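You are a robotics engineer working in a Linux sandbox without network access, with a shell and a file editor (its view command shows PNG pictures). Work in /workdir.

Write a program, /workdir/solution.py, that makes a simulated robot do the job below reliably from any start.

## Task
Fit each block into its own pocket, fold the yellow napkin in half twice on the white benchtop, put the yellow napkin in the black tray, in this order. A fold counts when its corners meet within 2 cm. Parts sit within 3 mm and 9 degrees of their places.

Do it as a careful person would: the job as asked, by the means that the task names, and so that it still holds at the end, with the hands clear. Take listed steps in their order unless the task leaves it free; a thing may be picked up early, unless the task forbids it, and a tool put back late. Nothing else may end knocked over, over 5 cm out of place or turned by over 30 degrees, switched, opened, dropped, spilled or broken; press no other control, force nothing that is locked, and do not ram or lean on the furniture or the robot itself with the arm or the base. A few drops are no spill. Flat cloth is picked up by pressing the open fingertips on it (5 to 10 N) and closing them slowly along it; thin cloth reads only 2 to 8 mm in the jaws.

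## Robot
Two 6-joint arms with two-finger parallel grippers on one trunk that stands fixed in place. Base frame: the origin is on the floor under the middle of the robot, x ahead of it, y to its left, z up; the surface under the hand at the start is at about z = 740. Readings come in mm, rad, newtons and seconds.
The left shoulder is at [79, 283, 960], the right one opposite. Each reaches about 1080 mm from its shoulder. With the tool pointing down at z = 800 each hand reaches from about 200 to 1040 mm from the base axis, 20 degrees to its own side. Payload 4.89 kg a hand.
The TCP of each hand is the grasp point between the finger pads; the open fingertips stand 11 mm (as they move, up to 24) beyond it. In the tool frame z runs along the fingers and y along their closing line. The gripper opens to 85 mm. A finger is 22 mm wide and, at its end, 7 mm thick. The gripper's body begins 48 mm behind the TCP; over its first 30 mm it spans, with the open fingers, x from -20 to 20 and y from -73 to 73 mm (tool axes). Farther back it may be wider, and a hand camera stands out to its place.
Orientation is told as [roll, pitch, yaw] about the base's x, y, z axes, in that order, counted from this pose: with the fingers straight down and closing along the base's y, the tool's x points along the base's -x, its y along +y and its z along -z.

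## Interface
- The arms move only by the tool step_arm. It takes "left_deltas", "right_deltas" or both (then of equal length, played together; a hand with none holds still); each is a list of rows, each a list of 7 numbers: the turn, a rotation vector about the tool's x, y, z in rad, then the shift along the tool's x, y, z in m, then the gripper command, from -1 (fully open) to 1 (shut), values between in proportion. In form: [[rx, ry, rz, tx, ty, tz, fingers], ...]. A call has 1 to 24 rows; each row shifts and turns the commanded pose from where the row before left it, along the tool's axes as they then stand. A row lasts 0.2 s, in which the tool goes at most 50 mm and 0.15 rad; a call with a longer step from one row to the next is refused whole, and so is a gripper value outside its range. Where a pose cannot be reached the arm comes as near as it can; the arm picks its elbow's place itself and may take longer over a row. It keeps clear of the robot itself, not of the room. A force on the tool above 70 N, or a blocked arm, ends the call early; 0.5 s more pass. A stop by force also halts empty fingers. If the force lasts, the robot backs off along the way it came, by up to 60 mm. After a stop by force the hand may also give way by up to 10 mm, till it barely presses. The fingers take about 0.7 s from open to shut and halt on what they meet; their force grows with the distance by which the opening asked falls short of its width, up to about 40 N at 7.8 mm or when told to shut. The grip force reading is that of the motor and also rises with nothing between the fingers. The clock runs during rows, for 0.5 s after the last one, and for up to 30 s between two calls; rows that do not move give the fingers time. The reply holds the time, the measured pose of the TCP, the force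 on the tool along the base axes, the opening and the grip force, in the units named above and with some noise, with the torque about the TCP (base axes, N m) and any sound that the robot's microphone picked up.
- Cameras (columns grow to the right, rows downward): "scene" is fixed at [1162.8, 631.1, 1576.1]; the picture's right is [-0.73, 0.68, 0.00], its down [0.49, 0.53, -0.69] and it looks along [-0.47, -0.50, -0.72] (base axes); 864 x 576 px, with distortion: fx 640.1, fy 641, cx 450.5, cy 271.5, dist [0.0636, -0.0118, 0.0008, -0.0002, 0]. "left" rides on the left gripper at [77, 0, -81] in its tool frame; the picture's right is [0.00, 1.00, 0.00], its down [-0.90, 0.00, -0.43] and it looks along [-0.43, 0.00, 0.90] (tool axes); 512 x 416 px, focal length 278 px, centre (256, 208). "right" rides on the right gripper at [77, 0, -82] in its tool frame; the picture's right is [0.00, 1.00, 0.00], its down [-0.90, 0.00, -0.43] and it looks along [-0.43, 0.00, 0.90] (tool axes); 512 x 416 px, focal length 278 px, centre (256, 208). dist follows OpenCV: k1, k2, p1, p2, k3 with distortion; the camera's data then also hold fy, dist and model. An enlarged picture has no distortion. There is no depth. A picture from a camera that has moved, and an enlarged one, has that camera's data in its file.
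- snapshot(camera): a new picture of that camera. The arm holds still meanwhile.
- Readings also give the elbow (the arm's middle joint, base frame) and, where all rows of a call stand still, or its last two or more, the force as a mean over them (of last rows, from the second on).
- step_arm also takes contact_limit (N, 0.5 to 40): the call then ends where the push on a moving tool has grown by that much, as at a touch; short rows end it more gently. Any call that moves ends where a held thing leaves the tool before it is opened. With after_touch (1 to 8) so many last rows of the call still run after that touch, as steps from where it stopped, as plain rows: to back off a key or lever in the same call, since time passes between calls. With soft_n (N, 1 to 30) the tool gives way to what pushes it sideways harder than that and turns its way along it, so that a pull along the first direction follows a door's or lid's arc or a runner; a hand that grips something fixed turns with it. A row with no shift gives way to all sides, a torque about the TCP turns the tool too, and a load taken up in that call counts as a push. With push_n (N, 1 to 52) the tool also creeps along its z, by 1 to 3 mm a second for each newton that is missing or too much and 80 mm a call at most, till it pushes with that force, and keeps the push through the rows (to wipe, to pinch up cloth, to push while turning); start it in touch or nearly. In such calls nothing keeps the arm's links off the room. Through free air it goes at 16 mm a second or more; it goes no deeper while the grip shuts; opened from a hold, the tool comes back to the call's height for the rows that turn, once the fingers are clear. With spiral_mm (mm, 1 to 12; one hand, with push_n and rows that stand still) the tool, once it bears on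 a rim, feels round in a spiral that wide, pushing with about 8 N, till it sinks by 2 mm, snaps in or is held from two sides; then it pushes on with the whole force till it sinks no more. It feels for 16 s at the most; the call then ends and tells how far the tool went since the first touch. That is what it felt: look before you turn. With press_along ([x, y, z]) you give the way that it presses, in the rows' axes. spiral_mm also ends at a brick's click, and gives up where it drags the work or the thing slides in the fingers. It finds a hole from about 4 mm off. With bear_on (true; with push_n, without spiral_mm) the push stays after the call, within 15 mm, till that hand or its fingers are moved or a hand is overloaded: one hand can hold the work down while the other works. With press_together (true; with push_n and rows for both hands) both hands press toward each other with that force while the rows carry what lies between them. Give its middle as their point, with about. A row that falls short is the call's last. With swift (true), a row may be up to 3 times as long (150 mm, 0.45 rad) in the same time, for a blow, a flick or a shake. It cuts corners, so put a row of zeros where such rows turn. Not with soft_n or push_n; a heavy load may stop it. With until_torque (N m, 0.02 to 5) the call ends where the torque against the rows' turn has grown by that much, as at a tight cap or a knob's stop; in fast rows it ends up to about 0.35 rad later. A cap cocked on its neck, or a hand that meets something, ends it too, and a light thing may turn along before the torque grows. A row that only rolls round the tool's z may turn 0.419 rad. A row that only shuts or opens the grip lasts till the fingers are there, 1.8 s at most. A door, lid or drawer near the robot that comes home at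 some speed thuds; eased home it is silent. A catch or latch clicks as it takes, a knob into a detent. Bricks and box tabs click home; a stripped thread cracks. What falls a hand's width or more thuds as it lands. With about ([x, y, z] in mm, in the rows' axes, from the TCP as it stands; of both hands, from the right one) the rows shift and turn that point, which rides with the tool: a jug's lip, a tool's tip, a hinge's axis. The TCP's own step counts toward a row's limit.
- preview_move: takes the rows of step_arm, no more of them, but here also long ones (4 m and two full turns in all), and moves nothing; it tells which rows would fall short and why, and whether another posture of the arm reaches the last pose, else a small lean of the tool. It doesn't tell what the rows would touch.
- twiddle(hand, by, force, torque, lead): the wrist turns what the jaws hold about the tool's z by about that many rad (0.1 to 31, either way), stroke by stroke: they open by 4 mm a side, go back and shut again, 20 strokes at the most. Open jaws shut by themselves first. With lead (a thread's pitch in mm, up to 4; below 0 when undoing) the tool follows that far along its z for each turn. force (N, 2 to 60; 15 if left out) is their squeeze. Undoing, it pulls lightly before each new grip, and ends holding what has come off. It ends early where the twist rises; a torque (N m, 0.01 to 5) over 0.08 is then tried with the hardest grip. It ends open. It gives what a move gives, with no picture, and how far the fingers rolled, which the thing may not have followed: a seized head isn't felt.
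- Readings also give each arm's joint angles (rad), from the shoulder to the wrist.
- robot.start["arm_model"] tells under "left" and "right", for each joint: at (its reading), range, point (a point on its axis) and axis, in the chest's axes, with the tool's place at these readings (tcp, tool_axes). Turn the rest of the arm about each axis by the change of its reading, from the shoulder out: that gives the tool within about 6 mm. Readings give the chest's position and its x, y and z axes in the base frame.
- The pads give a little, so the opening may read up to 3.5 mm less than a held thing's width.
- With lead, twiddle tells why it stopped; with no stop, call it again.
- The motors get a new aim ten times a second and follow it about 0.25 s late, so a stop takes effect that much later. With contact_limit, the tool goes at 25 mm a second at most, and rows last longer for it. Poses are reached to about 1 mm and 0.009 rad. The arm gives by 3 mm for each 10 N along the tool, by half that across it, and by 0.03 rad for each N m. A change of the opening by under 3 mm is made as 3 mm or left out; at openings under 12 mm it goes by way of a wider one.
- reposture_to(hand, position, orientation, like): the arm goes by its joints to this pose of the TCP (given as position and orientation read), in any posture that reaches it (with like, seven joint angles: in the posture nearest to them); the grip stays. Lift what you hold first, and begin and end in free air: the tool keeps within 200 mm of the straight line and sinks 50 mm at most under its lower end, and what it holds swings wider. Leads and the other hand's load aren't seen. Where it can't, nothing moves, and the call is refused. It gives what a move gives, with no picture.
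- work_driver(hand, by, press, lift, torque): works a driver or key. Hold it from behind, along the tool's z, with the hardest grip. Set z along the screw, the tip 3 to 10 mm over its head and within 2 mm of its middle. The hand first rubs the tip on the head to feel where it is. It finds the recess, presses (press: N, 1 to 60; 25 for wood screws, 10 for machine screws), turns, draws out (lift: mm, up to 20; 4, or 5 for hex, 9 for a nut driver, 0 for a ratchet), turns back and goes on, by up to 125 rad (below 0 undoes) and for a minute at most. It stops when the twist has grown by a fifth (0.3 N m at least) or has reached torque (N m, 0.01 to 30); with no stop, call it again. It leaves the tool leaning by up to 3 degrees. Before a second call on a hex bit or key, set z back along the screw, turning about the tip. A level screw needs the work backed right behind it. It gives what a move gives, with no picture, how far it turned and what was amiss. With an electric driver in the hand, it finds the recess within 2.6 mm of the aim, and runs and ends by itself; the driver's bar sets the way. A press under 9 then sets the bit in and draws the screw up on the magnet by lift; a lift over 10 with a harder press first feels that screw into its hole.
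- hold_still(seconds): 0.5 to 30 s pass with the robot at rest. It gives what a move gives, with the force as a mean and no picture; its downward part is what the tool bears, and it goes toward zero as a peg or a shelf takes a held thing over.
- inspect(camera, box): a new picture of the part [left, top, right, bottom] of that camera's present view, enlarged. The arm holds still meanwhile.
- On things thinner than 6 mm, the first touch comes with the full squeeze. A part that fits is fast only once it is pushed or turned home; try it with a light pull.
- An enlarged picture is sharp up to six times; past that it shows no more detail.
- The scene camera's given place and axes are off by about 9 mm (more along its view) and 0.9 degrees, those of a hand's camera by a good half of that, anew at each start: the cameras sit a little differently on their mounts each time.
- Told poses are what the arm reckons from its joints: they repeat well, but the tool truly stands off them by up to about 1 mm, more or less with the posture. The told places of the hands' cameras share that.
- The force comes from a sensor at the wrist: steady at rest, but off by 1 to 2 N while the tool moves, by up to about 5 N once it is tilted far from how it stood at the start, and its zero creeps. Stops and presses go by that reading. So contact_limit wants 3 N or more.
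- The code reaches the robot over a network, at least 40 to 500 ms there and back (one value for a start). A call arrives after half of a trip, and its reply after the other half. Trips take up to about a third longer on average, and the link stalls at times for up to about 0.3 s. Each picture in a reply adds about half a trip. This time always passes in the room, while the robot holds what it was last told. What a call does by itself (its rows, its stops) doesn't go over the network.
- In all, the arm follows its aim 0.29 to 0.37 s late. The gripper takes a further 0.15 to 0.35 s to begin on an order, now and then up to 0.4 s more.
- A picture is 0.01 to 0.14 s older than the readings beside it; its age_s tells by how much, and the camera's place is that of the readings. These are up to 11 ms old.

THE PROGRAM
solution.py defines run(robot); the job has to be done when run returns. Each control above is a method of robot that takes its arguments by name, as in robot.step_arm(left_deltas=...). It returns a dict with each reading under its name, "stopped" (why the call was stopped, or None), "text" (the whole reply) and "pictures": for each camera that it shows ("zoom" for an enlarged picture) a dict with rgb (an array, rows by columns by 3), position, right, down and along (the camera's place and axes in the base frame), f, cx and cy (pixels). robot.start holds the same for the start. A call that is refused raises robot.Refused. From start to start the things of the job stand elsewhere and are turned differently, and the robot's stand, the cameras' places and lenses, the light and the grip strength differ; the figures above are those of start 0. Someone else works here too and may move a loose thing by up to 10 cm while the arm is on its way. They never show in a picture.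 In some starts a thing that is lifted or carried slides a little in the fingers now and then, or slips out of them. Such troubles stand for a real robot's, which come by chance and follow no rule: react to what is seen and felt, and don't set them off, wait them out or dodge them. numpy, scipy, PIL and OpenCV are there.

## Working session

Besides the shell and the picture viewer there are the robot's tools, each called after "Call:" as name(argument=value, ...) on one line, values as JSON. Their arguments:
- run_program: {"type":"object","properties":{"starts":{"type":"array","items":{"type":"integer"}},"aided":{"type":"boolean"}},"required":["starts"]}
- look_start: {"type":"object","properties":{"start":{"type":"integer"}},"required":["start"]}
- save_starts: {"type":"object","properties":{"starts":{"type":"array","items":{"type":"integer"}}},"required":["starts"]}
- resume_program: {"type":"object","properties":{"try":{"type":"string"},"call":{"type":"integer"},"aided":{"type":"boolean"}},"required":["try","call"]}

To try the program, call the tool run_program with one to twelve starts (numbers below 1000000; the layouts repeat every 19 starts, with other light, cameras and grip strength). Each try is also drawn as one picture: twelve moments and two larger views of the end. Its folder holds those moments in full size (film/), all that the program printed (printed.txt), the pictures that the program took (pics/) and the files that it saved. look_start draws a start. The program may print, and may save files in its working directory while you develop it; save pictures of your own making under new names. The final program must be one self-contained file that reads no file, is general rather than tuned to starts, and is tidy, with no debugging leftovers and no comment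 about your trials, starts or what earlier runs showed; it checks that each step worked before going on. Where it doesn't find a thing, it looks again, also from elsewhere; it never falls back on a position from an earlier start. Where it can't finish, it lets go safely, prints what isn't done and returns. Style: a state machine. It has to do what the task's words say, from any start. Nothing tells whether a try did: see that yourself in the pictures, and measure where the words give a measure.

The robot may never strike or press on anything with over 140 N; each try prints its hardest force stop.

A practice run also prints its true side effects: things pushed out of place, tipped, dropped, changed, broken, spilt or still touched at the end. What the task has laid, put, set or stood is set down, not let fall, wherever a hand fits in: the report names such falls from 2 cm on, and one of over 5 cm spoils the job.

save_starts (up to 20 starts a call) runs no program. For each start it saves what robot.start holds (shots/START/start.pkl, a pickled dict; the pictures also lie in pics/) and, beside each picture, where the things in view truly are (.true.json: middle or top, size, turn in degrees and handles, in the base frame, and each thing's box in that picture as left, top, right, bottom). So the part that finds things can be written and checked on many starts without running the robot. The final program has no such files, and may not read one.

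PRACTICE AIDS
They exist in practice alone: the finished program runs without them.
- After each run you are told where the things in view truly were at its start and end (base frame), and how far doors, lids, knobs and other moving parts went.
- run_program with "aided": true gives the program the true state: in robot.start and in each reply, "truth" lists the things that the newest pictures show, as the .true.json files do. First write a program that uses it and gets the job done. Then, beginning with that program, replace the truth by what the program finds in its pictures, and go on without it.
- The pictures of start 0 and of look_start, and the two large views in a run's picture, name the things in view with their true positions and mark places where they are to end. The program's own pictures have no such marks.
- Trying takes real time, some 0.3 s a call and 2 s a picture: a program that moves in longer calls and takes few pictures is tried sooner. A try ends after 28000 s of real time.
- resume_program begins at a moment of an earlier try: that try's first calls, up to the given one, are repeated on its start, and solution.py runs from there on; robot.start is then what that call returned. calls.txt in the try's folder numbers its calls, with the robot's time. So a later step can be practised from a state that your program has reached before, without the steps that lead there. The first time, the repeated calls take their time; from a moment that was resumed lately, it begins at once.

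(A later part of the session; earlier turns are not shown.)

```bash
cd /workdir && sed -n 276,306p src/p8_napkin.py; cat dev/hooks.py; cat dev/tail.py; cat dev/resume521.py; cat dev/w3.py; cat dev/b1.py
```

```text
        self.rig.travel(arm, poses[0])
        self.holds[arm] = Hold(0.0, poses[0].lean)
        self.rig.go({arm: poses[1:]}, step=(20, 10, 6), rest=1)
        orders = (*np.linspace(arm.order, 13, int(arm.order / 8)), 0)
        poses = [lower_pad_at(places[-1], axes, max(order, 4)) for order in orders]
        rows = []
        for arm.order, a, b in zip(orders[1:], poses, poses[1:]):
            rows.append(arm.row(a, b))
        self.rig.play({arm: rows + [arm.still()] * 2})

    def let_edge_go(self, arm):
        self.rig.set_fingers({arm: 18})
        self.withdraw(0 * UP, back=30)

    def check_held(self, least=-1.0):
        for arm in self.holds:
            if not least < arm.opening < 14:
                raise Trouble(f"the {arm.name} jaws read {arm.opening:.1f} mm, which is not a good pinch of cloth")

    def lay_hem(self, station, way):
        """Come down while backing off, which lays the hem beyond the pinch outward, and let go."""
        low = station._replace(middle=station.middle - (way * 28, 0), height=5)
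        self.carry([low._replace(height=10), low], step=8)
        self.rig.set_fingers({arm: 24 for arm in self.holds})
        self.withdraw(28 * UP)

    def withdraw(self, shift, back=0.0):
        """Draw the hands away from the cloth, by a shift and back along their fingers, and lift them."""
        clear = {arm: arm.pose.backed(back).shifted(shift) for arm in self.holds}
        paths = {arm: [pose, pose.raised(100 - shift[2])] for arm, pose in clear.items()}
        self.let_go_at = {arm: tip_of(arm)[:2] for arm in self.holds}
# ---- dev hooks
import builtins as _b, traceback as _tbk, pickle as _pk, time as _time, os as _os
_LOG=open('log.txt','w'); _T0=_time.time(); _N=[0]; _TRUTH={}; _NOW=[0.0]
def log(*a):
    _b.print('[%d %.0fs/%.0f]'%(_N[0],_NOW[0],_time.time()-_T0),*[np.round(x,2).tolist() if isinstance(x,(np.ndarray,float,np.floating)) else x for x in a],file=_LOG,flush=True)
def _note(r):
    for t in r.get('truth',[]) or []: _TRUTH[t['name']]=t
_call=Rig.call
def _logged(self,control,**kw):
    _N[0]+=1
    r=_call(self,control,**kw); _note(r); _NOW[0]=r.get('t') or _NOW[0]
    if control not in('snapshot','inspect'):
        arms=[a for a in self.arms if a.name+'_deltas' in kw]
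        extra=[l for l in r['text'].split('\n') if not l.startswith(('t:','left_','right_','chest','left joints','right joints'))]
        log(' ',control,max([len(v) for k,v in kw.items() if k.endswith('deltas')]+[0]),{k:v for k,v in kw.items() if not k.endswith('deltas')} or '',
            *['%s p%s a%s f%s t%.2f w%.1f'%(a.name[0],a.pose.p.tolist(),tool_angles(a.pose).round(3).tolist(),a.force.round(1).tolist(),a.torque[0],a.opening) for a in arms],*[e[:200] for e in extra])
    else:
        name=list(r['pictures'])[0]; d=dict(r['pictures'][name]); 
        d['rgb']=cv2.imencode('.png',d['rgb'])[1]
        _os.makedirs('k',exist_ok=True)
        _pk.dump(dict(data=d,camera=kw['camera'],truth=r.get('truth'),reply={k:v for k,v in self.reply.items() if k not in('pictures','text','truth')},
                      fix={a.name:(a.fix.p,a.fix.R) for a in self.arms},mount={a.name:(a.mount.p,a.mount.R) for a in self.arms},tag=_TAG[0],tint=_SC[0].tints.get(kw['camera']) if _SC[0] else None),open('k/%03d.pkl'%_N[0],'wb'))
        log('  pic',kw['camera'],_TAG[0])
    return r
_TAG=['']
Rig.call=_logged
_init=Rig.__init__
def _init2(self,robot):
    _init(self,robot); _note(robot.start); log('begin',_time.strftime('%H:%M:%S'))
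Rig.__init__=_init2
def print(*a): log('PRINT',*a)
def _tb(sh):
    t=_TRUTH.get(sh.name+' block')
    if not t: return None
    R=turn(np.radians(t['yaw'])); c=(sh.section.max(0)+sh.section.min(0))/2
    return Frame(np.array(t['centre'])-R@at_height(c,0),R)
_SC=[None]
def _wrapstate(name):
    f=getattr(Job,name)
    def g(self):
        _SC[0]=self.scene; _TAG[0]=name; h=self.block_hand
        log('STATE',name,h.shape.name if h.shape and 'block' in name else '')
        r=f(self)
        if name=='choose_block' and r is State.TAKE_BLOCK: log('GRIP',h.shape.name,'pocket' if h.for_pocket else 'STAGE','w',h.grip.width,'cost',h.grip.cost,np.degrees(tool_angles(h.grip.hold)).round())
        if name=='find_blocks': log('FOUND',len(self.scene.seated),{s.name[:4]:(round(float(length(f.p-_tb(s).p)),1) if _tb(s) else '?') for s,f in self.scene.loose.items()})
        return r
    setattr(Job,name,g)
for _s in State:
    if hasattr(Job,_s.name.lower()): _wrapstate(_s.name.lower())
_ch=BlockHand.check_hold
def _ch2(self,p,c):
    e=self.held(); old=self.hold; _ch(self,p,c); t=_tb(self.shape)
    log('HOLD',self.shape.name,'CHANGED' if self.hold is not old else 'kept','now-exp',self.held().p-e.p,np.degrees(rotvec_of(self.held().R@e.R.T)).round(),'true-exp',(t.p-e.p) if t else '',_TRUTH.get(self.shape.name+' block',{}).get('tilt'))
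BlockHand.check_hold=_ch2
_tr=Scene.track
def _tr2(self,shape,least):
    f=self.loose[shape]; r=_tr(self,shape,least); t=_tb(shape)
    log('TRACK',shape.name,least,'LOST' if r is None else 'ok','true-last',(t.p-f.p) if t else '', 'true-seen',(t.p-r.p) if t and r else ''); return r
Scene.track=_tr2
def nap(): return _TRUTH['yellow napkin']
def own(): return np.array(nap()['own_corners'])
def lognap(tag):
    n=nap(); O=own(); log('NAP',tag,np.int32(O).tolist(),'open',n['lies_open'],'top',n['top_z'])
def gaps(tag):
    O=own(); D=length(O[:,None]-O); log('GAPS',tag,np.int32(D[np.triu_indices(4,1)]).tolist(),'MAX %.0f'%D.max(),np.int32(np.round(O[1:]-O[0])).tolist() if D.max()<80 else '')
_sn=Job.see_napkin
def _sn2(self,*a):
    s=_sn(self,*a); c=s.cloth; aided='yellow napkin' in _TRUTH
    if aided: lognap(_TAG[0])
    log('CLOTH area',c.area/340**2,'sides',np.int32(length(s.sides)),'misfit %.0f'%s.misfit,'hems',[(int(h.span),sum(h.cornered)) for h in c.hems[:4]])
    try:
        if c.area>0.7*340**2: log('LACKS',[np.int32(np.round(s.weave(k,5).lacks[:,0])).tolist() for k in range(4)],[bool(s.open_from(k)) for k in range(4)])
        if _TAG[0]=='check_half':
            log('MISMATCH %.1f'%s.mismatch(s.side_facing(self.hems_way)))
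        if _TAG[0]=='check_tray': log('TRAY',np.int32(self.scene.tray.local(at_height(s.corners,740))[:,:2]).tolist(),np.int32(np.array(nap()['corners'])-[*_TRUTH['kit tray']['top'][:2],740]).tolist() if aided else '')
    except Exception as e: log('ERR',repr(e))
    if _TAG[0].startswith(('check','stow','fold_tw')):
        if aided: gaps(_TAG[0])
        O=own()[:,:2] if aided else s.corners
        if _TAG[0]=='check_half': O=s.corners
        t=_TAG[0]; _TAG[0]='s_'+t; self.rig.overview(prism(np.vstack([s.corners+25,s.corners-25]),740,770)); _TAG[0]=t
    return s
Job.see_napkin=_sn2
def glance(H,tag):
    t=_TAG[0]; _TAG[0]=tag; P=np.array([tip_of(a)[:2] for a in H.holds]); z=max(tip_of(a)[2] for a in H.holds)
    H.rig.overview(prism(np.vstack([P+90,P-90]),740,z+20)); _TAG[0]=t
    if 'yellow napkin' in _TRUTH: lognap(tag)
_pi=NapkinHands.pinch
def _pi2(self,g,*f):
    log('PINCH line %.2f cost %.2f'%(g.line-ACROSS,g.cost),*[(a.name[0],g.places[a].round().tolist(),np.round(h,2).tolist(),'corner at %.0f'%length(own()[:,:2]-g.places[a]).min() if 'yellow napkin' in _TRUTH else '') for a,h in g.holds.items()])
    try: _pi(self,g,*f)
    finally: log('PINCHED',[a.opening for a in g.holds])
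    if False:
        t=_TAG[0]; _TAG[0]='p_'+t
        for a in g.holds:
            p=tip_of(a); y=a.pose.R[:,1]; self.rig.view(a,np.array([p+70*y,p-70*y,p+UP*30,p-UP*20]))
        _TAG[0]=t
NapkinHands.pinch=_pi2
_sf=NapkinHands.take_edge
def _sf2(self,arm,*a):
    _sf(self,arm,*a); log('FACES',arm.name,arm.opening,'pitch %.2f'%arm.pose.lean)
    t=_TAG[0]; _TAG[0]='g_'+t; self.rig.view(arm); _TAG[0]=t
NapkinHands.take_edge=_sf2
_ha=NapkinHands.hang
def _ha2(self,here,start):
    _ha(self,here,start)
    if _TAG[0]!='spread': glance(self,'h_'+_TAG[0])
NapkinHands.hang=_ha2
_dt=NapkinHands.draw_taut
def _dt2(self,*s):
    r=_dt(self,*s); log('TAUT',r); return r
NapkinHands.draw_taut=_dt2

_tu=NapkinHands.tug
def _tu2(self,g,puller,by):
    log('TUG by %.0f'%by,puller.name[0],*[(a.name[0],g.places[a].round().tolist(),np.round(h,2).tolist()) for a,h in g.holds.items()]); _tu(self,g,puller,by)
NapkinHands.tug=_tu2
_sm=Job.smooth
def _sm2(self):
    log('SLACK',[[int(s.amount) for s in g] for g in self.sheet.slacks()]); return _sm(self)
Job.smooth=_sm2
_run=run
def run(robot):
    try: _run(robot)
    except Exception as e:
        log('CRASH',_tbk.format_exc()); _b.print('CRASH',repr(e)[:80])
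_D={'model': {'left': {'at': [0.05637, 0.22811, 0.0, 1.54165, 1.77064, 1.57045, 0.0562], 'range': [[-2.96706, 2.96706], [-1.65806, 1.95477], [0.0, 0.0], [0.03491, 2.86234], [-1.15192, 4.76475], [-2.96706, 2.96706], [-3.05433, 3.05433]], 'point': [[60.0, 420.0, 0.0], [52.2, 282.2, 0.0], [52.2, 282.2, 0.0], [155.5, 407.6, 414.0], [539.2, 386.0, 336.5], [532.1, 259.2, 336.5], [632.0, 253.5, 236.6]], 'axis': [[0.0, 0.0, -1.0], [0.0563, 0.9984, 0.0], [0.0, 0.0, 0.0], [0.0563, 0.9984, 0.0], [-0.0563, -0.9984, 0.0], [0.9984, -0.0563, 0.0009], [-0.0008, 0.0003, 1.0]], 'slides': [False, False, False, False, False, False, False], 'tcp': [632.1, 253.5, 94.6], 'tool_axes': [[-1.0, 0.0001, -0.0008], [0.0001, 1.0, -0.0003], [0.0008, -0.0003, -1.0]]}, 'right': {'at': [-0.09495, 0.24051, 0.0, 1.71391, 1.95512, 1.57097, -0.09477], 'range': [[-2.96706, 2.96706], [-1.65806, 1.95477], [0.0, 0.0], [0.03491, 2.86234], [-1.15192, 4.76475], [-2.96706, 2.96706], [-3.05433, 3.05433]], 'point': [[60.0, -420.0, 0.0], [73.1, -282.6, 0.0], [73.1, -282.6, 0.0], [161.4, -422.6, 412.8], [523.3, -457.1, 266.0], [535.3, -330.7, 266.0], [635.0, -340.2, 166.1]], 'axis': [[0.0, 0.0, 1.0], [0.0948, 0.9955, 0.0], [0.0, 0.0, 0.0], [0.0948, 0.9955, 0.0], [-0.0948, -0.9955, 0.0], [-0.9955, 0.0948, -0.0006], [0.0006, -0.0002, -1.0]], 'slides': [False, False, False, False, False, False, False], 'tcp': [635.0, -340.2, 24.1], 'tool_axes': [[-1.0, 0.0001, -0.0006], [0.0001, 1.0, -0.0002], [0.0006, -0.0002, -1.0]]}}, 'chest': [0.1, 0.1, 960.1], 'fix': [[-3.3265528304944127, -0.7284228611250457, -0.35675427953181627], [[0.999994875993356, 0.00038769098928279105, 0.0031776851211895276], [-0.0003715248396605019, 0.9999869951134364, -0.0050864106493441735], [-0.0031796157513315363, 0.0050852039975870685, 0.9999820152102621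]]], 'tints': {'scene': [1.0186335403726707, 1.0272108843537415, 0.9540000000000001], 'left': [1.0870445344129556, 1.008298755186722, 0.9054054054054054]}, 'board': [955.0, 77.0, 40.0], 'tray': [770.0, -521.0]}
def resumed(robot):
    _pk.dump(_D,open('shim.pkl','wb'))
    class P:
        Refused=robot.Refused
        def __getattr__(s,n): return getattr(robot,n)
    p=P(); r=dict(robot.hold_still(seconds=0.5)); pics={}
    for c in ('left','right','scene'):
        q=robot.snapshot(camera=c); pics[c]=q['pictures'][c]; _note(q)
    r.update(arm_model=_D['model'],pictures=pics); r['chest position']=_D['chest']; p.start=r
    job=Job(p); S=job.scene; job.rig.left.fix=Frame(*_D['fix']); S.tints.update({k:np.array(v) for k,v in _D['tints'].items()})
    S.board=Frame([*_D['board'][:2],760],turn(np.radians(_D['board'][2]))); S.tray=Frame([*_D['tray'],740]); S.front=_D['tray'][0]-197; S.seated=set(SHAPES)
    _SC[0]=S; return job
def run(robot):
    resumed(robot).run(State.CHECK_QUARTER)
def run(robot):
    job=resumed(robot); job.napkin_hint=np.array([700,-220.]); job.tray_shift=-36; job.pale_on_top=None
    VISITS_ALLOWED.update({State.SHAKE_OUT:0,State.SPREAD:0,State.FIND_BLOCKS:0}); job.run(State.CHECK_HALF)
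_ca=NapkinHands.carry
def _ca2(self,stations,step=20):
    if _TAG[0]=='fold_twice' and len(stations)>5:
        for part in (stations[:3],stations[3:4],stations[4:5],stations[5:]):
            _ca(self,part,step); t=_TAG[0]; _TAG[0]='t3'; c=part[-1].middle; self.rig.overview(prism(np.array([c-(150,90),c+90]),740,800+part[-1].height)); _TAG[0]=t
            O=own(); log('MOVE',np.int32(np.round(O-tip_of(self.rig.left))).tolist())
    else: _ca(self,stations,step)
NapkinHands.carry=_ca2
LIMIT=3000
def _mx():
    O=own(); return length(O[:,None]-O).max()
def _half():
    O=own(); return min(max(length(O[0]-O[1]),length(O[2]-O[3])),max(length(O[0]-O[3]),length(O[1]-O[2])))
_c1,_c2,_c3=Job.check_half,Job.check_quarter,Job.check_tray
def c1(self):
    r=_c1(self); log('CHECK half',r.name,'%.0f'%_half()); return State.SPREAD if _half()>25 else r
def c2(self):
    r=_c2(self); log('CHECK quarter',r.name,'%.0f'%_mx()); return State.SHAKE_OUT if _mx()>(40 if not self.visits[State.CHECK_TRAY] else 24) else r
def c3(self):
    r=_c3(self); log('CHECK tray',r.name,'%.0f'%_mx()); self.stowed=self.stowed and _mx()<=20.5; return r if self.stowed else State.SHAKE_OUT
Job.check_half,Job.check_quarter,Job.check_tray=c1,c2,c3
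def _lim(name):
    f=getattr(Job,name)
    def g(self):
        if _time.time()-_T0>LIMIT: log('TIME'); VISITS_ALLOWED[State.LOOK_AT_NAPKIN]=0; return State.LOOK_AT_NAPKIN
        return f(self)
    setattr(Job,name,g)
_lim('spread'); _lim('shake_out')
```

```bash
cd /workdir && cat src/p5_napkin_sight.py
```

```text
# ---------------------------------------------------------------- seeing the tray and the bench

TRAY_HALF = 120.0
TRAY_HEIGHT = 30.0
TRAY_FLOOR = 4.0
TRAY_OUTLINE = quad(TRAY_HALF, TRAY_HALF, TRAY_HALF)
TRAY_POINTS = np.vstack([at_height(np.linspace(a, b, 48), z) for z in (8, 19, TRAY_HEIGHT)
                         for a, b in zip(TRAY_OUTLINE, np.roll(TRAY_OUTLINE, -1, 0))])
TRAY = namedtuple("Solid", "corners")(np.vstack([at_height(TRAY_OUTLINE, TRAY_HEIGHT), at_height(grown(TRAY_OUTLINE, -4), 0)]))


def spot_tray(picture, colours):
    """The frame at the middle of the tray's underside, from a dark square in a lighter surround; None if
    there is none in view."""
    dark = colours.bright < 0.42 * np.percentile(colours.bright, 95)
    layer = WORKSPACE.draw(picture, np.where(dark, 1, -1), BENCH_Z + 0.7 * TRAY_HEIGHT)
    offsets = Plan((-216, -216), (217, 217), WORKSPACE.cell).places
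    best = (1.4, None)
    for yaw in np.radians(np.arange(-45, 45, 3)):
        out = np.abs(offsets @ turn(yaw)[:2, :2]).max(-1) - TRAY_HALF
        inner, outer = (out <= 0) & (out > -60), (out > 0) & (out < 28)
        score = cv2.filter2D(layer, -1, inner / inner.sum() - outer / outer.sum(), borderType=cv2.BORDER_CONSTANT)
        if score.max() > best[0]:
            best = (score.max(), Frame(at_height(WORKSPACE.places.reshape(-1, 2)[score.argmax()], BENCH_Z), turn(yaw)))
    return best[1]


def track_tray(picture, colours, last, hidden=None):
    """The tray's exact frame, from where it last stood or else from a search of the picture."""
    for guess in (last, spot_tray(picture, colours)):
        if guess is not None:
            fit = fit_block(picture, TRAY, guess, on_level(8, 0.05), (12, 8, 5, 3), hidden)
            if fit.support > 0.5 and fit.error < 1.5:
                return fit.frame
    return None


def bench_front(picture, colours):
    """The x at which the white benchtop begins; None if its front edge is not in view."""
    bright = WORKSPACE.draw(picture, colours.bright / np.percentile(colours.bright, 95))
    pale = (WORKSPACE.draw(picture, colours.bench()) > 0.5) & (bright > 0.45)
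    first = pale.argmax(0)
    before = bright[np.maximum(first - 5, 0), np.arange(len(first))]
    rows = first[(first > 5) & (before > 0) & (before < 0.3)]
    votes = np.convolve(np.bincount(rows, minlength=8), np.ones(7), "same")
    if votes.max() < 75:
        return None
    return float(WORKSPACE.low[0] + WORKSPACE.cell * (np.median(rows[np.abs(rows - votes.argmax()) <= 4]) - 0.5))


# ---------------------------------------------------------------- seeing the napkin

NAPKIN_SIDE = 340.0
NAPKIN_HUE = 46.0
PLAID_PITCH = 34.0
PLAID_STRIPE = 10.0
OUTLINE_STEP = 2.5
FLAT_SIDE = 335.0

Hem = namedtuple("Hem", "points span cornered")
Slack = namedtuple("Slack", "amount ends way")


def yellowness(colours):
    """Saturation in the napkin's hue; shading leaves it alone."""
    off = np.abs((colours.hue - NAPKIN_HUE + 180) % 360 - 180)
    lit = np.clip(colours.bright / np.percentile(colours.bright, 95) * (1 + 2 * colours.saturation) * 8 - 2.4, 0, 1)
    return np.float32(colours.saturation * lit * np.clip((17 + 0.9 / (colours.saturation + 0.01) - off) / 5, 0, 1))


def signed_area(polygon):
    return float((left_of(polygon) * np.roll(polygon, -1, 0)).sum() / 2)


def resampled(loop, step):
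    loop = np.vstack([loop, loop[:1]])
    run = np.r_[0, np.cumsum(length(np.diff(loop, axis=0)))]
    return np.column_stack([np.interp(np.arange(0, run[-1], step), run, c) for c in loop.T])


def stretches(flags):
    """The index ranges in which a closed chain of flags is set."""
    shift = int(np.argmin(flags))
    labels, count = ndimage.label(np.roll(flags, -shift))
    return [np.flatnonzero(labels == k + 1) + shift for k in range(count)]


def see_cloth(picture, colours, plan, excluded, layers):
    """The napkin in a picture, taken to lie so many layers thick; or None."""
    level = BENCH_Z + 1 + 2 * layers
    yellow = plan.draw(picture, yellowness(colours) * ~excluded, level)
    near = cv2.dilate(yellow, disc(4 / plan.cell))
    mask = morph(yellow > np.maximum(0.05, 0.3 * near), cv2.MORPH_CLOSE, 10 / plan.cell)
    for part in blobs(morph(mask, cv2.MORPH_OPEN, 2 / plan.cell), 6000 / plan.cell ** 2):
        if np.percentile(yellow[part], 85) > 0.3:
            return Cloth(plan, yellow, ndimage.binary_fill_holes(part), plan.draw(picture, np.ones(excluded.shape), level) > 0.5)
    return None


class Cloth:
    """The napkin as a picture shows it from above: its outline (anticlockwise), area and free hems."""

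    def __init__(self, plan, yellow, mask, seen):
        self.plan, self.yellow, self.mask = plan, yellow, mask
        contour = max(cv2.findContours(np.uint8(mask), cv2.RETR_EXTERNAL, cv2.CHAIN_APPROX_NONE)[0], key=len)
        loop = ndimage.gaussian_filter1d(plan.place(contour[:, 0]), 1.5, axis=0, mode="wrap")
        self.outline = resampled(loop if signed_area(loop) > 0 else loop[::-1], OUTLINE_STEP)
        self.area = signed_area(self.outline)
        self.middle = (self.outline.min(0) + self.outline.max(0)) / 2
        self.whole = bool(plan.read(plan.room(seen), self.outline).min() > 4 + plan.cell)
        self.depth = plan.room(mask)
        self.hems = self.find_hems()

    def bends(self, reach):
        """The angle by which the outline turns at each point, over so many points either way."""
        before = self.outline - np.roll(self.outline, reach, 0)
        after = np.roll(self.outline, -reach, 0) - self.outline
        return np.arctan2((left_of(before) * after).sum(1), (before * after).sum(1))

    def hem_scores(self):
        """How well the plaid inside each point of the outline matches that of a hem, for the hems that
        end in a yellow band and for those that end in a pale one."""
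        reach = int(0.5 * PLAID_PITCH / OUTLINE_STEP)
        chain = np.stack([np.roll(self.outline, -k, 0) for k in range(-reach, reach + 1)], 1)
        tangent = unit(chain[:, -1] - chain[:, 0])
        depths = np.arange(4.0, 46.0, 1.5)
        along = np.linspace(-0.5, 0.5, 12, endpoint=False) * PLAID_PITCH
        grid = (chain.mean(1)[:, None, None] + depths[:, None, None] * left_of(tangent)[:, None, None]
                + along[:, None] * tangent[:, None, None])
        profile = self.plan.read(self.yellow, grid).mean(2)
        inside = self.plan.read(self.mask, grid).mean((1, 2)) > 0.93
        swing = profile.std(1) / np.maximum(profile.mean(1), 0.05)
        profile = unit(profile - profile.mean(1, keepdims=True))
        scores = []
        for stripe_at in (PLAID_PITCH - PLAID_STRIPE / 2, PLAID_STRIPE / 2):
            each = []
            for shift in (-2.5, 0, 2.5):
                off = np.abs((depths - stripe_at - shift + PLAID_PITCH / 2) % PLAID_PITCH - PLAID_PITCH / 2)
                template = np.clip((off - PLAID_STRIPE / 2) / 5, -0.5, 0.5)
                each.append(profile @ unit(template - template.mean()))
            scores.append(np.max(each, 0) * inside * np.clip(swing / 0.22, 0, 1))
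        return scores

    def find_hems(self):
        hems = []
        count = len(self.outline)
        for score in self.hem_scores():
            good = (ndimage.median_filter(score, 5, mode="wrap") > 0.75) & (np.abs(self.bends(7)) < 0.6)
            for run in stretches(good):
                if len(run) * OUTLINE_STEP >= 25:
                    (first, starts), (last, ends) = self.hem_end(run[::-1]), self.hem_end(run)
                    points = self.outline[np.arange(first, last + 1) % count]
                    hems.append(Hem(points, OUTLINE_STEP * (len(points) - 1), (starts, ends)))
        return sorted(hems, key=lambda hem: -hem.span)

    def hem_end(self, run):
        """Follows a hem on for as long as it keeps straight; tells where it ends, and whether in a corner."""
        count, way = len(self.outline), int(np.sign(run[-1] - run[0]))
        last = self.outline[run[-min(len(run), 16):] % count]
        tangent = unit(last[-1] - last[0])
        inward = way * left_of(tangent)
        end = run[-1]
        while abs(end - run[-1]) < 14 and abs((self.outline[(end + way) % count] - last.mean(0)) @ inward) < 3.5:
            end += way
        onward = unit(self.outline[(end + 14 * way) % count] - self.outline[(end + 2 * way) % count])
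        return end, bool(onward @ inward > 0.93)

    def rectangle(self):
        """The corners (anticlockwise) of the four-sided figure that runs along most of the outline."""
        corners = cv2.boxPoints(cv2.minAreaRect(np.float32(self.outline))).astype(float)
        corners = corners if signed_area(corners) > 0 else corners[::-1]
        for tolerance in (25, 10, 5):
            lines = []
            for a, b in zip(corners, np.roll(corners, -1, 0)):
                along, off = (self.outline - a) @ unit(b - a), (self.outline - a) @ left_of(unit(b - a))
                near = (np.abs(off) < tolerance) & (along > 10) & (along < length(b - a) - 10)
                if near.sum() < 10:
                    return corners
                vx, vy, x, y = cv2.fitLine(np.float32(self.outline[near]), cv2.DIST_HUBER, 0, 0.01, 0.01).ravel()
                lines.append(np.cross((x, y, 1), (x + vx, y + vy, 1)))
            meets = np.cross(np.roll(lines, 1, 0), lines)
            corners = meets[:, :2] / meets[:, 2:]
        return corners

    def misfit(self, corners):
        """How far the outline strays from a figure at the worst, and how far it keeps from its corners."""
        return max(np.abs(outside_by(corners, self.outline)).max(), length(self.outline[:, None] - corners).min(0).max() / 1.4)

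    def rim(self, point, way):
        """The last place on the cloth along a line through a point; the point itself if the line misses the cloth."""
        line = point + np.arange(-1.5 * NAPKIN_SIDE, 1.5 * NAPKIN_SIDE, 0.5)[:, None] * way
        on_cloth = line[self.plan.read(self.mask, line) > 0.5]
        return on_cloth[-1] if len(on_cloth) else point

    def end(self, point, way):
        """The middle of the edge at which a folded napkin ends along a way from a point, and that edge's outward normal."""
        for _ in range(2):
            across, inside = left_of(way), self.rim(point, way) - 30 * way
            point = (self.rim(inside, across) + self.rim(inside, -across)) / 2
            rims = np.array([self.rim(point + offset * across, way) for offset in (-64, -48, -32, 32, 48, 64)])
            way = left_of(unit(rims[:3].mean(0) - rims[3:].mean(0)))
        return rims.mean(0), way

    def plaid_drift(self, places, way):
        """How far along a way the stripes that cross it drift from the first of some places to the last."""
        run = np.linspace(-1.5, 1.5, 41) * PLAID_PITCH
        band = np.linspace(-0.5, 0.5, 12, endpoint=False)[:, None] * PLAID_PITCH * left_of(way)
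        profiles = self.plan.read(self.yellow, places[:, None, None] + run[:, None, None] * way + band).mean(2)
        window = np.hanning(len(run))
        profiles = profiles - (profiles @ window)[:, None] / window.sum()
        phase = np.unwrap(np.angle(profiles @ (window * np.exp(2j * np.pi * run / PLAID_PITCH))))
        return (phase[-1] - phase[0]) * PLAID_PITCH / (2 * np.pi)

    def thread(self, point, way):
        """Places on a line from rim to rim, and the length of cloth up to each, counted from the middle of a pale stripe."""
        start = self.rim(point, -way)
        run = np.arange(0, max(length(self.rim(point, way) - start), 2.0))
        places = start + run[:, None] * way
        band = np.linspace(-0.5, 0.5, 12, endpoint=False)[:, None] * PLAID_PITCH * left_of(way)
        profile = self.plan.read(self.yellow, places[:, None] + band).mean(1)
        wave = (ndimage.uniform_filter1d(profile, int(PLAID_PITCH)) - profile) * np.exp(-2j * np.pi * run / PLAID_PITCH)
        phase = np.unwrap(np.angle(ndimage.gaussian_filter1d(wave, 16, mode="constant")))
        trusted = np.clip(run, min(45, run[-1] / 2), max(run[-1] - 45, run[-1] / 2))
        return places, run + PLAID_PITCH * np.interp(trusted, run, phase) / (2 * np.pi)


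class Weave:
    """Parallel lines across the napkin, with the length of cloth from the hem at their
    start to each of their places, as the plaid tells it. Of two opposite hems one is pale. `lacks` is
    the cloth that is missing at each line's start and end."""

    def __init__(self, cloth, points, way):
        self.places, counts = zip(*(cloth.thread(point, way) for point in points))
        readings = []
        for pale in (True, False):
            lengths = [count + (0.5 if pale else -0.5) * PLAID_STRIPE for count in counts]
            lengths = [own - PLAID_PITCH * np.floor((own[0] + 8) / PLAID_PITCH) for own in lengths]
            lacks = np.array([(own[0], NAPKIN_SIDE - own[-1]) for own in lengths])
            readings.append((np.abs(lacks[:, 0] - 1).sum(), lengths, lacks))
        _, self.lengths, self.lacks = min(readings, key=lambda reading: reading[0])

    def place(self, line, cloth_length):
        return self.places[line][np.abs(self.lengths[line] - cloth_length).argmin()]


class Sheet:
    """The napkin as a four-sided figure; side k runs anticlockwise from corner k."""

    def __init__(self, cloth):
        self.cloth = cloth
        self.corners = cloth.rectangle()
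        self.sides = np.roll(self.corners, -1, 0) - self.corners
        self.middle = self.corners.mean(0)
        self.misfit = cloth.misfit(self.corners)

    def way(self, side):
        return unit(self.sides[side % 4] - self.sides[(side + 2) % 4])

    def outward(self, side):
        return -left_of(self.way(side))

    def side_facing(self, direction):
        return max(range(4), key=lambda side: self.outward(side) @ direction)

    def end(self, direction):
        """The middle and the outward normal of the edge that faces most nearly in a direction."""
        return self.cloth.end(self.middle, self.outward(self.side_facing(direction)))

    def mismatch(self, hems):
        """By how much the corners of a halved napkin miss each other. The hidden half mirrors the one on top,
        so that is twice as much as the plaid slants against the crease; `hems` is the side opposite to it."""
        along = -unit(self.sides[(hems + 2) % 4])
        across = left_of(along)
        slid = np.mean([self.cloth.plaid_drift(self.middle + run * along + np.linspace(62, -62, 4)[:, None] * across, along)
                        for run in (-112, 112)])
        turned = self.cloth.plaid_drift(self.middle + 25 * across + np.linspace(-145, 145, 6)[:, None] * along, across)
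        return 2 * np.hypot(slid * NAPKIN_SIDE / 2 / 124, turned * NAPKIN_SIDE / 290)

    def measures(self, along, across, tolerance, side=0, skew=0.12):
        """Whether the figure is a rectangle of this size."""
        sides = np.roll(self.sides, -side, 0)
        square = np.abs((unit(sides) * np.roll(unit(sides), 1, 0)).sum(1)).max() < skew
        return square and (np.abs(length(sides).reshape(2, 2) - (along, across)) < tolerance).all()

    def nearly_flat(self):
        """Whether no more than pleats or flaps at its edges keep the napkin from lying open."""
        return (self.cloth.area > 0.66 * NAPKIN_SIDE ** 2 and self.misfit < 28 and self.measures(292, 292, 58, skew=0.2)
                and any(hem.span > 200 and any(hem.cornered) for hem in self.cloth.hems))

    def weave(self, side, lines):
        """Lines that run along a side, from near it to near the opposite one."""
        first, last = (self.corners[k % 4] + self.sides[k % 4] / 2 for k in (side, side + 2))
        inset = 24 * unit(last - first)
        return Weave(self.cloth, np.linspace(first + inset, last - inset, lines), self.way(side))

    def open_from(self, side):
        """The weave along a side if the napkin lies smooth from the hem at that side's start to beyond
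        its middle, and no more than a pleat's worth is missing at the far end; else None."""
        if not self.measures(NAPKIN_SIDE - 40, NAPKIN_SIDE - 6, (50, 22), side):
            return None
        along, across = self.weave(side, 5), self.weave(side - 1, 7).lacks[:5]
        smooth = np.abs(along.lacks[:, 0]).max() < 12 and np.abs(np.median(along.lacks[:, 0])) < 6
        return along if smooth and np.abs(across).max() < 12 and along.lacks[:, 1].max() < 95 else None

    def slacks(self):
        """By how much each edge, and then each diagonal, is shorter than on a flat, square napkin, with places at its ends."""
        edges, diagonals = [], []
        for corner, side in zip(self.corners, self.sides):
            way = unit(side)
            a, b = (self.cloth.rim(corner + side / 2 + 20 * left_of(way), end * way) for end in (-1, 1))
            edges.append(Slack(FLAT_SIDE - length(b - a), np.array([a + 14 * way, b - 14 * way]), way))
        lines = self.corners[2:] - self.corners[:2]
        for corner, line, other in zip(self.corners, lines, lines[::-1]):
            inset = 35 * unit(line)
            diagonals.append(Slack((length(other) - length(line)) / np.sqrt(2), np.array([corner + inset, corner + line - inset]), unit(line)))
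        return edges, diagonals

    def fold_ends(self, weave):
        """Places just inside the two ends of the line across a weave that has half of the cloth before it."""
        ends = [weave.place(line, NAPKIN_SIDE / 2) for line in (0, -1)]
        out = unit(ends[0] - ends[1])
        return [self.cloth.rim(end, way) - 17 * way for end, way in zip(ends, (out, -out))]
```

```bash
cd /workdir && cat src/p1_core.py
```

```text
"""Fit nine blocks into their pockets, fold the napkin twice and lay it in the tray.

Lengths are in mm, angles in rad, and places in the robot's base frame.
"""
from collections import namedtuple
from enum import Enum, auto
from itertools import product

import cv2
import numpy as np
from scipy import ndimage
from scipy.optimize import least_squares
from scipy.spatial.transform import Rotation

# ---------------------------------------------------------------- geometry

UP = np.array([0.0, 0.0, 1.0])
FINGERS_DOWN = np.diag([-1.0, 1.0, -1.0])
BENCH_Z = 740.0


class Trouble(Exception):
    """A step did not work out; the text says what was seen or felt."""


def wrap(angle):
    return (angle + np.pi) % (2 * np.pi) - np.pi


def length(v):
    return np.linalg.norm(v, axis=-1)


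def unit(v):
    v = np.asarray(v, float)
    return v / np.maximum(length(v), 1e-9)[..., None]


def heading(v):
    return float(np.arctan2(v[1], v[0]))


def towards(angle):
    return np.array([np.cos(angle), np.sin(angle)])


def left_of(v):
    return np.stack([-v[..., 1], v[..., 0]], -1)


def at_height(xy, z):
    xy = np.asarray(xy, float)[..., :2]
    return np.concatenate([xy, np.full(xy.shape[:-1] + (1,), float(z))], -1)


def turn(yaw=0.0, pitch=0.0, roll=0.0):
    cy, sy, cp, sp, cr, sr = (f(a) for a in (yaw, pitch, roll) for f in (np.cos, np.sin))
    return np.array([[cy * cp, cy * sp * sr - sy * cr, cy * sp * cr + sy * sr],
                     [sy * cp, sy * sp * sr + cy * cr, sy * sp * cr - cy * sr],
                     [-sp, cp * sr, cp * cr]])


def spin(rotvec):
    return cv2.Rodrigues(np.asarray(rotvec, float))[0]


def rotvec_of(axes):
    return Rotation.from_matrix(axes).as_rotvec()


class Frame:
    """A rigid placement: origin p and axes R (as columns)."""

    def __init__(self, p, R=None):
        self.p = np.array(p, float)
        self.R = np.eye(3) if R is None else np.array(R, float)

    def __matmul__(self, other):
        return Frame(self.p + self.R @ other.p, self.R @ other.R)

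    def inverse(self):
        return Frame(-self.R.T @ self.p, self.R.T)

    def carry(self, points):
        return np.asarray(points, float) @ self.R.T + self.p

    def local(self, points):
        return (np.asarray(points, float) - self.p) @ self.R

    def shifted(self, by):
        return Frame(self.p + by, self.R)

    def raised(self, by):
        return self.shifted(by * UP)

    def backed(self, by):
        return self.shifted(-by * self.R[:, 2])

    @property
    def yaw(self):
        return heading(self.R[:, 0])

    @property
    def lean(self):
        return float(np.arccos(np.clip(abs(self.R[2, 2]), 0, 1)))


def tool_pose(p, yaw=0.0, pitch=0.0, roll=0.0):
    return Frame(p, turn(yaw, pitch, roll) @ FINGERS_DOWN)


def tool_angles(pose):
    m = pose.R @ FINGERS_DOWN
    return np.array([np.arctan2(m[1, 0], m[0, 0]), -np.arcsin(np.clip(m[2, 0], -1, 1)),
                     np.arctan2(m[2, 1], m[2, 2])])


def straight_down(pose):
    """The way down, in a tool's axes."""
    return [float(v) for v in -pose.R[2]]


def outside_by(polygon, points):
    """Signed distance of points from a convex, anticlockwise polygon (a lower bound outside)."""
    normals = -left_of(unit(np.roll(polygon, -1, 0) - polygon))
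    return (points @ normals.T - (polygon * normals).sum(1)).max(-1)


def hull_of(points):
    return cv2.convexHull(np.float32(points))[:, 0].astype(float)


# ---------------------------------------------------------------- cameras

class Picture:
    """An image with its camera; `fix` corrects the told camera place, in the camera's own axes."""

    def __init__(self, data, fix=None):
        self.rgb = np.asarray(data["rgb"])
        axes = np.column_stack([data["right"], data["down"], data["along"]])
        u, _, vt = np.linalg.svd(axes)
        self.told = Frame(data["position"], u @ vt)
        self.camera = self.told if fix is None else self.told @ fix
        self.f = np.array([data["f"], data.get("fy", data["f"])], float)
        self.centre = np.array([data["cx"], data["cy"]], float) - 0.5
        self.size = np.array(self.rgb.shape[1::-1])
        if np.any(data.get("dist", 0)):
            matrix = np.array([[self.f[0], 0, self.centre[0]], [0, self.f[1], self.centre[1]], [0, 0, 1]])
            self.rgb = cv2.undistort(self.rgb, matrix, np.asarray(data["dist"], float))
        self.hand = np.zeros(self.rgb.shape[:2], bool)
        self.tool = None

    def pixels(self, points, camera=None):
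        q = (camera or self.camera).local(points)
        return self.centre + self.f * q[..., :2] / np.maximum(q[..., 2:], 1.0)

    def rays(self, pixels):
        q = (np.asarray(pixels, float) - self.centre) / self.f
        return unit(at_height(q, 1.0) @ self.camera.R.T)

    def on_level(self, pixels, z):
        d = self.rays(pixels)
        return self.camera.p + d * (z - self.camera.p[2]) / np.minimum(d[..., 2:], -1e-3)

    def scale_at(self, point):
        """Pixels to the mm at a point."""
        return self.f[0] / max(self.camera.local(point)[2], 1.0)

    def shows(self, pixels, margin=2):
        inside = ((pixels >= margin) & (pixels <= self.size - 1 - margin)).all(-1)
        ij = np.clip(np.round(pixels), 0, self.size - 1).astype(int)
        return inside & ~self.hand[ij[..., 1], ij[..., 0]]

    def outline_mask(self, points):
        mask = np.zeros(self.rgb.shape[:2], np.uint8)
        hull = hull_of(np.clip(self.pixels(points), -4000, 4000))
        cv2.fillConvexPoly(mask, np.int32(np.round(hull * 8)), 1, shift=3)
        return mask > 0


def sample(image, pixels):
    """Bilinear samples of an image at an array of (column, row) places."""
    pixels = np.float32(pixels)
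    flat = pixels.reshape(-1, 2)
    grid = np.resize(flat, (len(flat) // 1000 + 1, 1000, 2))
    values = cv2.remap(image, grid, None, cv2.INTER_LINEAR, borderMode=cv2.BORDER_REPLICATE)
    return values.reshape((-1,) + image.shape[2:])[:len(flat)].reshape(pixels.shape[:-1] + image.shape[2:])


# ---------------------------------------------------------------- the robot

FULL_OPENING = 85.0
ROW_TURN = 0.14
ROW_SHIFT = 46.0
TRAVEL_Z = BENCH_Z + 125
HAND_BALLS = np.array([(0, y, z, r) for y, z, r in ((22, 8, 16), (34, -25, 22), (36, -62, 32)) for y in (-y, y)]
                      + [(0, 0, -100, 45), (0, 0, -150, 45), (0, 0, -195, 45), (80, 0, -88, 36), (-48, 0, -110, 34)])

Posture = namedtuple("Posture", "azimuth stretch twist across wrist")


def tip_reach(opening):
    """How far the fingertips stand beyond the TCP."""
    return 24.0 - 13.0 * (opening / FULL_OPENING) ** 2


def box_corners(x, y, z):
    return np.array([(a, b, c) for a in x for b in y for c in z], float)


def hand_boxes(opening):
    """Finger pads, finger links, body and camera as (x, y, z) ranges in the tool frame."""
    tip, pad = tip_reach(opening), opening / 2
    boxes = [((-38, 38), (-45, 45), (-150, -60)), ((-20, 20), (-66, 66), (-80, -42)),
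             ((55, 105), (-24, 24), (-110, -62)), ((-70, -35), (-30, 30), (-140, -80))]
    for s in (-1, 1):
        boxes.append(((-11, 11), (s * pad, s * (pad + 8)), (tip - 38, tip)))
        boxes.append(((-14, 14), (s * pad, s * (pad + 28)), (-45, tip - 36)))
    return boxes


class Arm:
    """One arm: its reach, its readings and its camera's mount."""

    def __init__(self, name, start):
        model = start["arm_model"][name]
        points = np.array(model["point"], float)
        axes = np.array(model["axis"], float)
        tcp = np.array(model["tcp"], float)
        across = unit(axes[1])

        def in_plane(v):
            return float(length(v - (v @ across) * across))

        self.name = name
        self.side = 1 if name == "left" else -1
        self.base = np.array(start["chest position"], float) + at_height(points[0], points[1][2])
        self.upper, self.fore = in_plane(points[3] - points[1]), in_plane(points[4] - points[3])
        self.span = self.upper + self.fore
        self.offset = abs(float((tcp - points[0]) @ across))
        self.wrist = abs(float((points[6] - points[5]) @ axes[5]))
        self.hand_length = abs(float((tcp - points[5]) @ axes[6]))
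        self.twist_limit = float(model["range"][6][1])
        self.parking = tool_pose((380, self.side * 540, 1050))
        self.read(start)
        self.order = self.opening
        self.mount = self.pose.inverse() @ Picture(start["pictures"][name]).told
        self.fix = Frame([0, 0, 0])

    def read(self, reply):
        roll, pitch, yaw = reply[self.name + "_orientation"]
        self.pose = tool_pose(reply[self.name + "_position"], yaw, pitch, roll)
        self.opening = float(reply[self.name + "_gripper_width"])
        self.force = np.array(reply.get(self.name + "_mean force", reply[self.name + "_force"]), float)
        self.torque = np.array(reply[self.name + "_ft_torque"], float) @ self.pose.R

    def posture(self, pose):
        """The arm plane's azimuth, the stretch from shoulder to wrist, the last joint's angle, the
        fingers' part across the arm plane and the place of the middle wrist joint."""
        z = pose.R[:, 2]
        w = pose.p - self.hand_length * z - self.base
        azimuth = heading(w) + self.side * np.arcsin(min(1.0, self.offset / max(np.hypot(w[0], w[1]), 1.0)))
        c, s = np.cos(azimuth), np.sin(azimuth)
        u = unit([-z[2] * c, -z[2] * s, z[0] * c + z[1] * s])
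        w = w - self.wrist * u
        twist = -wrap(np.pi - np.arctan2(u @ pose.R[:, 1], u @ pose.R[:, 0]))
        return Posture(azimuth, np.hypot(w[0] * c + w[1] * s, w[2]), twist, z[1] * c - z[0] * s, self.base + w)

    def slack(self, pose):
        """How much farther the arm could stretch; below zero where the pose is out of reach."""
        posture = self.posture(pose)
        if abs(posture.twist) > self.twist_limit - 0.04 or abs(posture.across) > 0.9 or posture.stretch < 150:
            return -1000.0
        return self.span - posture.stretch

    def bulk(self, pose):
        """Balls (x, y, z, radius) that enclose the hand, the wrist and the forearm."""
        posture = self.posture(pose)
        out = at_height(towards(posture.azimuth), 0)
        root = posture.wrist + self.side * self.offset * np.cross(UP, out)
        rise = np.arctan2((root - self.base)[2], (root - self.base) @ out)
        rise += np.arccos(np.clip((self.upper ** 2 + posture.stretch ** 2 - self.fore ** 2)
                                  / (2 * self.upper * posture.stretch), -1, 1))
        elbow = self.base + self.upper * (np.cos(rise) * out + np.sin(rise) * UP)
        joints = [pose.backed(self.hand_length).p, posture.wrist, root, elbow]
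        links = np.vstack([np.linspace(a, b, n) for a, b, n in zip(joints, joints[1:], (3, 4, 9))])
        return np.vstack([np.c_[pose.carry(HAND_BALLS[:, :3]), HAND_BALLS[:, 3]], np.c_[links, np.repeat((56, 74), (8, 8))]])

    def ground_room(self, pose):
        """How far the wrist and the forearm keep above the things on the bench."""
        links = self.bulk(pose)[len(HAND_BALLS):]
        return float((links[:, 2] - links[:, 3]).min() - BENCH_Z - 50)

    def leaning_out(self, pose, pivot):
        """The pose, leant about a point toward the shoulder as little as it takes to reach it."""
        axis = np.cross(at_height(towards(self.posture(pose).azimuth), 0), UP)
        for lean in np.arange(0, 1.3, 0.05):
            leant = Frame(pivot, spin(lean * axis)) @ pose.shifted(-pivot)
            if self.posture(leant).stretch < self.span - 15:
                break
        return leant

    def facing(self, target, distance, yaw=None):
        """A pose from which the camera has a good view of a target."""
        yaw = self.posture(tool_pose(target)).azimuth if yaw is None else yaw
        return self.leaning_out(tool_pose(target, yaw).backed(distance), np.asarray(target, float))

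    def reaches(self, *poses, margin=6.0):
        return all(self.slack(pose) >= margin for pose in poses)

    def angles(self, pose):
        """Yaw, pitch and roll, with the yaw counted so that the wrist never winds past its stop."""
        posture, angles = self.posture(pose), tool_angles(pose)
        angles[0] = posture.azimuth + posture.twist + wrap(angles[0] - posture.azimuth - posture.twist)
        return angles

    def drawn_in(self, pose):
        """The pose, drawn toward the shoulder as far as it takes to reach it."""
        inward = at_height(unit((self.base - pose.p)[:2]), 0)
        for _ in range(60):
            excess = self.posture(pose).stretch - self.span + 5
            if excess <= 0:
                break
            pose = pose.shifted(inward * max(excess, 1.0))
        return pose

    def between(self, a, b, fractions):
        first, last = self.angles(a), self.angles(b)
        return [self.drawn_in(tool_pose(a.p + (b.p - a.p) * t, *(first + (last - first) * t)))
                for t in fractions]

    def rows_needed(self, a, b, step):
        return max(length(b.p - a.p) / step, length(self.angles(b) - self.angles(a)) / ROW_TURN)

    def row(self, a, b):
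        step = a.inverse() @ b
        fingers = np.clip(1 - 2 * self.order / FULL_OPENING, -1, 1)
        return [float(v) for v in (*rotvec_of(step.R), *(step.p / 1000), fingers)]

    def still(self):
        return self.row(self.pose, self.pose)

    def hand_mask(self, picture):
        """Where this hand's own fingers show in its camera's picture."""
        mask = np.zeros(picture.rgb.shape[:2], bool)
        for x, y, z in hand_boxes(self.opening)[4:]:
            grown = [(min(r) - 1.5, max(r) + 1.5) for r in (x, y, z)]
            mask |= picture.outline_mask(picture.tool.carry(box_corners(*grown)))
        for x, y, z in [((-20, 20), (-75, 75), (-70, -36))]:
            mask |= picture.outline_mask(picture.tool.carry(box_corners(x, y, z)))
        return mask


class Rig:
    """The robot's controls, in terms of poses and pictures."""

    def __init__(self, robot):
        self.robot = robot
        self.left, self.right = self.arms = [Arm(name, robot.start) for name in ("left", "right")]
        self.lens = {name: Picture(data) for name, data in robot.start["pictures"].items()}
        self.reply = robot.start

    def other(self, arm):
        return self.right if arm is self.left else self.left

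    def arm_gap(self, poses):
        """The room between the two arms, with one or both at the given poses."""
        a, b = (arm.bulk(poses.get(arm, arm.pose)) for arm in self.arms)
        return float((length(a[:, None, :3] - b[:, :3]) - a[:, None, 3] - b[:, 3]).min())

    def call(self, control, **arguments):
        try:
            reply = getattr(self.robot, control)(**arguments)
        except self.robot.Refused as refusal:
            raise Trouble(f"{control} was refused: {refusal}") from None
        if "left_position" in reply:
            self.reply = reply
            for arm in self.arms:
                arm.read(reply)
        return reply

    def play(self, rows, **options):
        """Play rows for one or both hands; gives the reason of a stop, or None."""
        for first in range(0, len(next(iter(rows.values()))), 24):
            part = {arm.name + "_deltas": own[first:first + 24] for arm, own in rows.items()}
            reply = self.call("step_arm", **part, **options)
            if reply["stopped"]:
                return reply["stopped"]
        return None

    def plan_rows(self, paths, step):
        """Rows through each hand's way points; the hands pass their way points together."""
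        here = {arm: arm.pose for arm in paths}
        rows = {arm: [] for arm in paths}
        steps = np.broadcast_to(step, len(next(iter(paths.values()))))
        for goals, step in zip(zip(*paths.values()), steps):
            legs = dict(zip(paths, goals))
            count = max(1, int(np.ceil(max(a.rows_needed(here[a], g, step) for a, g in legs.items()))))
            for _ in range(30):
                fractions = np.arange(1, count + 1) / count
                poses = {a: [here[a]] + a.between(here[a], g, fractions) for a, g in legs.items()}
                new = {a: [a.row(p, q) for p, q in zip(own, own[1:])] for a, own in poses.items()}
                every = np.vstack(list(new.values()))
                if length(every[:, :3]).max() < 0.149 and length(every[:, 3:6]).max() < 0.0495:
                    break
                count += 1 + count // 5
            for arm in paths:
                rows[arm] += new[arm]
                here[arm] = poses[arm][-1]
        return rows

    def move(self, paths, step=ROW_SHIFT, rest=0, **options):
        """Move through way points at `step` mm a row; gives the reason of a stop, or None."""
        rows = self.plan_rows(paths, step)
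        return self.play({arm: own + [arm.still()] * rest for arm, own in rows.items()}, **options)

    def go(self, paths, step=ROW_SHIFT, rest=0):
        """A move through free air that has to arrive."""
        stop = self.move(paths, step, rest)
        for arm, path in paths.items():
            miss = length(arm.pose.p - arm.drawn_in(path[-1]).p)
            if stop or miss > 20:
                raise Trouble(f"the {arm.name} hand ended {miss:.0f} mm short ({stop or 'out of reach'})")

    def preview(self, paths):
        """What the robot says of a move through some way points."""
        rows = {}
        for arm, path in paths.items():
            poses = [arm.pose]
            for goal in path:
                poses += arm.between(poses[-1], goal, (1 / 3, 2 / 3, 1))
            rows[arm.name + "_deltas"] = [arm.row(a, b) for a, b in zip(poses, poses[1:])]
        return self.call("preview_move", **rows)["text"]

    def allows(self, arm, path):
        """Whether a hand can go through some way points without meeting the robot itself."""
        return arm.reaches(*path) and "fall short" not in self.preview({arm: path})

    def crossing(self, arm, goal, height=TRAVEL_Z):
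        """Way points that rise to a safe height, cross over and come down on the goal."""
        return [arm.pose.raised(max(0.0, height - arm.pose.p[2])),
                goal.raised(max(0.0, height - goal.p[2])), goal]

    def park(self, arm):
        self.travel(arm, arm.parking)

    def clear_way(self, paths):
        """Whether the arms keep apart along these way points."""
        here, gap = {arm: arm.pose for arm in paths}, np.inf
        for goals in zip(*paths.values()):
            legs = {arm: arm.between(here[arm], goal, (0.25, 0.5, 0.75, 1)) for arm, goal in zip(paths, goals)}
            gap = min(gap, *(self.arm_gap(dict(zip(legs, poses))) for poses in zip(*legs.values())))
            here = dict(zip(paths, goals))
        return gap > 200 or gap > 5 and "other arm" not in self.preview(paths)

    def travel(self, arm, goal, height=TRAVEL_Z):
        """Take one hand to a pose over everything on the bench; the other one makes way if it has to."""
        path = self.crossing(arm, goal, height)
        if not self.clear_way({arm: path}):
            other = self.other(arm)
            aside = self.crossing(other, other.pose.shifted((0, other.side * 200, 0)), BENCH_Z + 100)
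            self.move({other: aside + [other.parking]})
        self.go({arm: path}, rest=1)

    def travel_both(self, goals):
        """Take both hands to their poses: together, or else each from its own side, one after the other."""
        direct = {arm: self.crossing(arm, goal) for arm, goal in goals.items()}
        beside = {arm: self.crossing(arm, goal.shifted((0, arm.side * 200, 0))) for arm, goal in goals.items()}
        in_turn = [{arm: beside[arm] + [goal if arm is first else beside[arm][-1], goal] for arm, goal in goals.items()}
                   for first in self.arms]
        self.go(next((paths for paths in [direct] + in_turn if self.clear_way(paths)), direct))

    def set_fingers(self, openings, rest=1):
        for arm, opening in openings.items():
            arm.order = opening
        self.play({arm: [arm.still()] * (1 + rest) for arm in openings})

    def view(self, arm, points=None):
        """A picture from a hand's camera, enlarged on some points if they are given."""
        if points is None:
            data = self.call("snapshot", camera=arm.name)["pictures"][arm.name]
        else:
            box = self.box_round(self.lens[arm.name], arm.pose @ arm.mount @ arm.fix, points)
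            data = self.call("inspect", camera=arm.name, box=box)["pictures"]["zoom"]
        picture = Picture(data, arm.fix)
        picture.tool = picture.told @ arm.mount.inverse()
        picture.hand = arm.hand_mask(picture)
        return picture

    def overview(self, points=None):
        """A picture from the fixed camera, enlarged on some points if they are given."""
        if points is None:
            return Picture(self.call("snapshot", camera="scene")["pictures"]["scene"])
        box = self.box_round(self.lens["scene"], self.lens["scene"].camera, points)
        return Picture(self.call("inspect", camera="scene", box=box)["pictures"]["zoom"])

    @staticmethod
    def box_round(lens, camera, points):
        pixels = np.clip(lens.pixels(points, camera), 0, lens.size)
        low, high = pixels.min(0), pixels.max(0)
        half = lens.size * np.clip(((high - low) / lens.size).max(), 1 / 6, 1) / 2
        middle = np.clip((low + high) / 2, half, lens.size - half)
        return [int(round(v)) for v in (*(middle - half), *(middle + half))]
```

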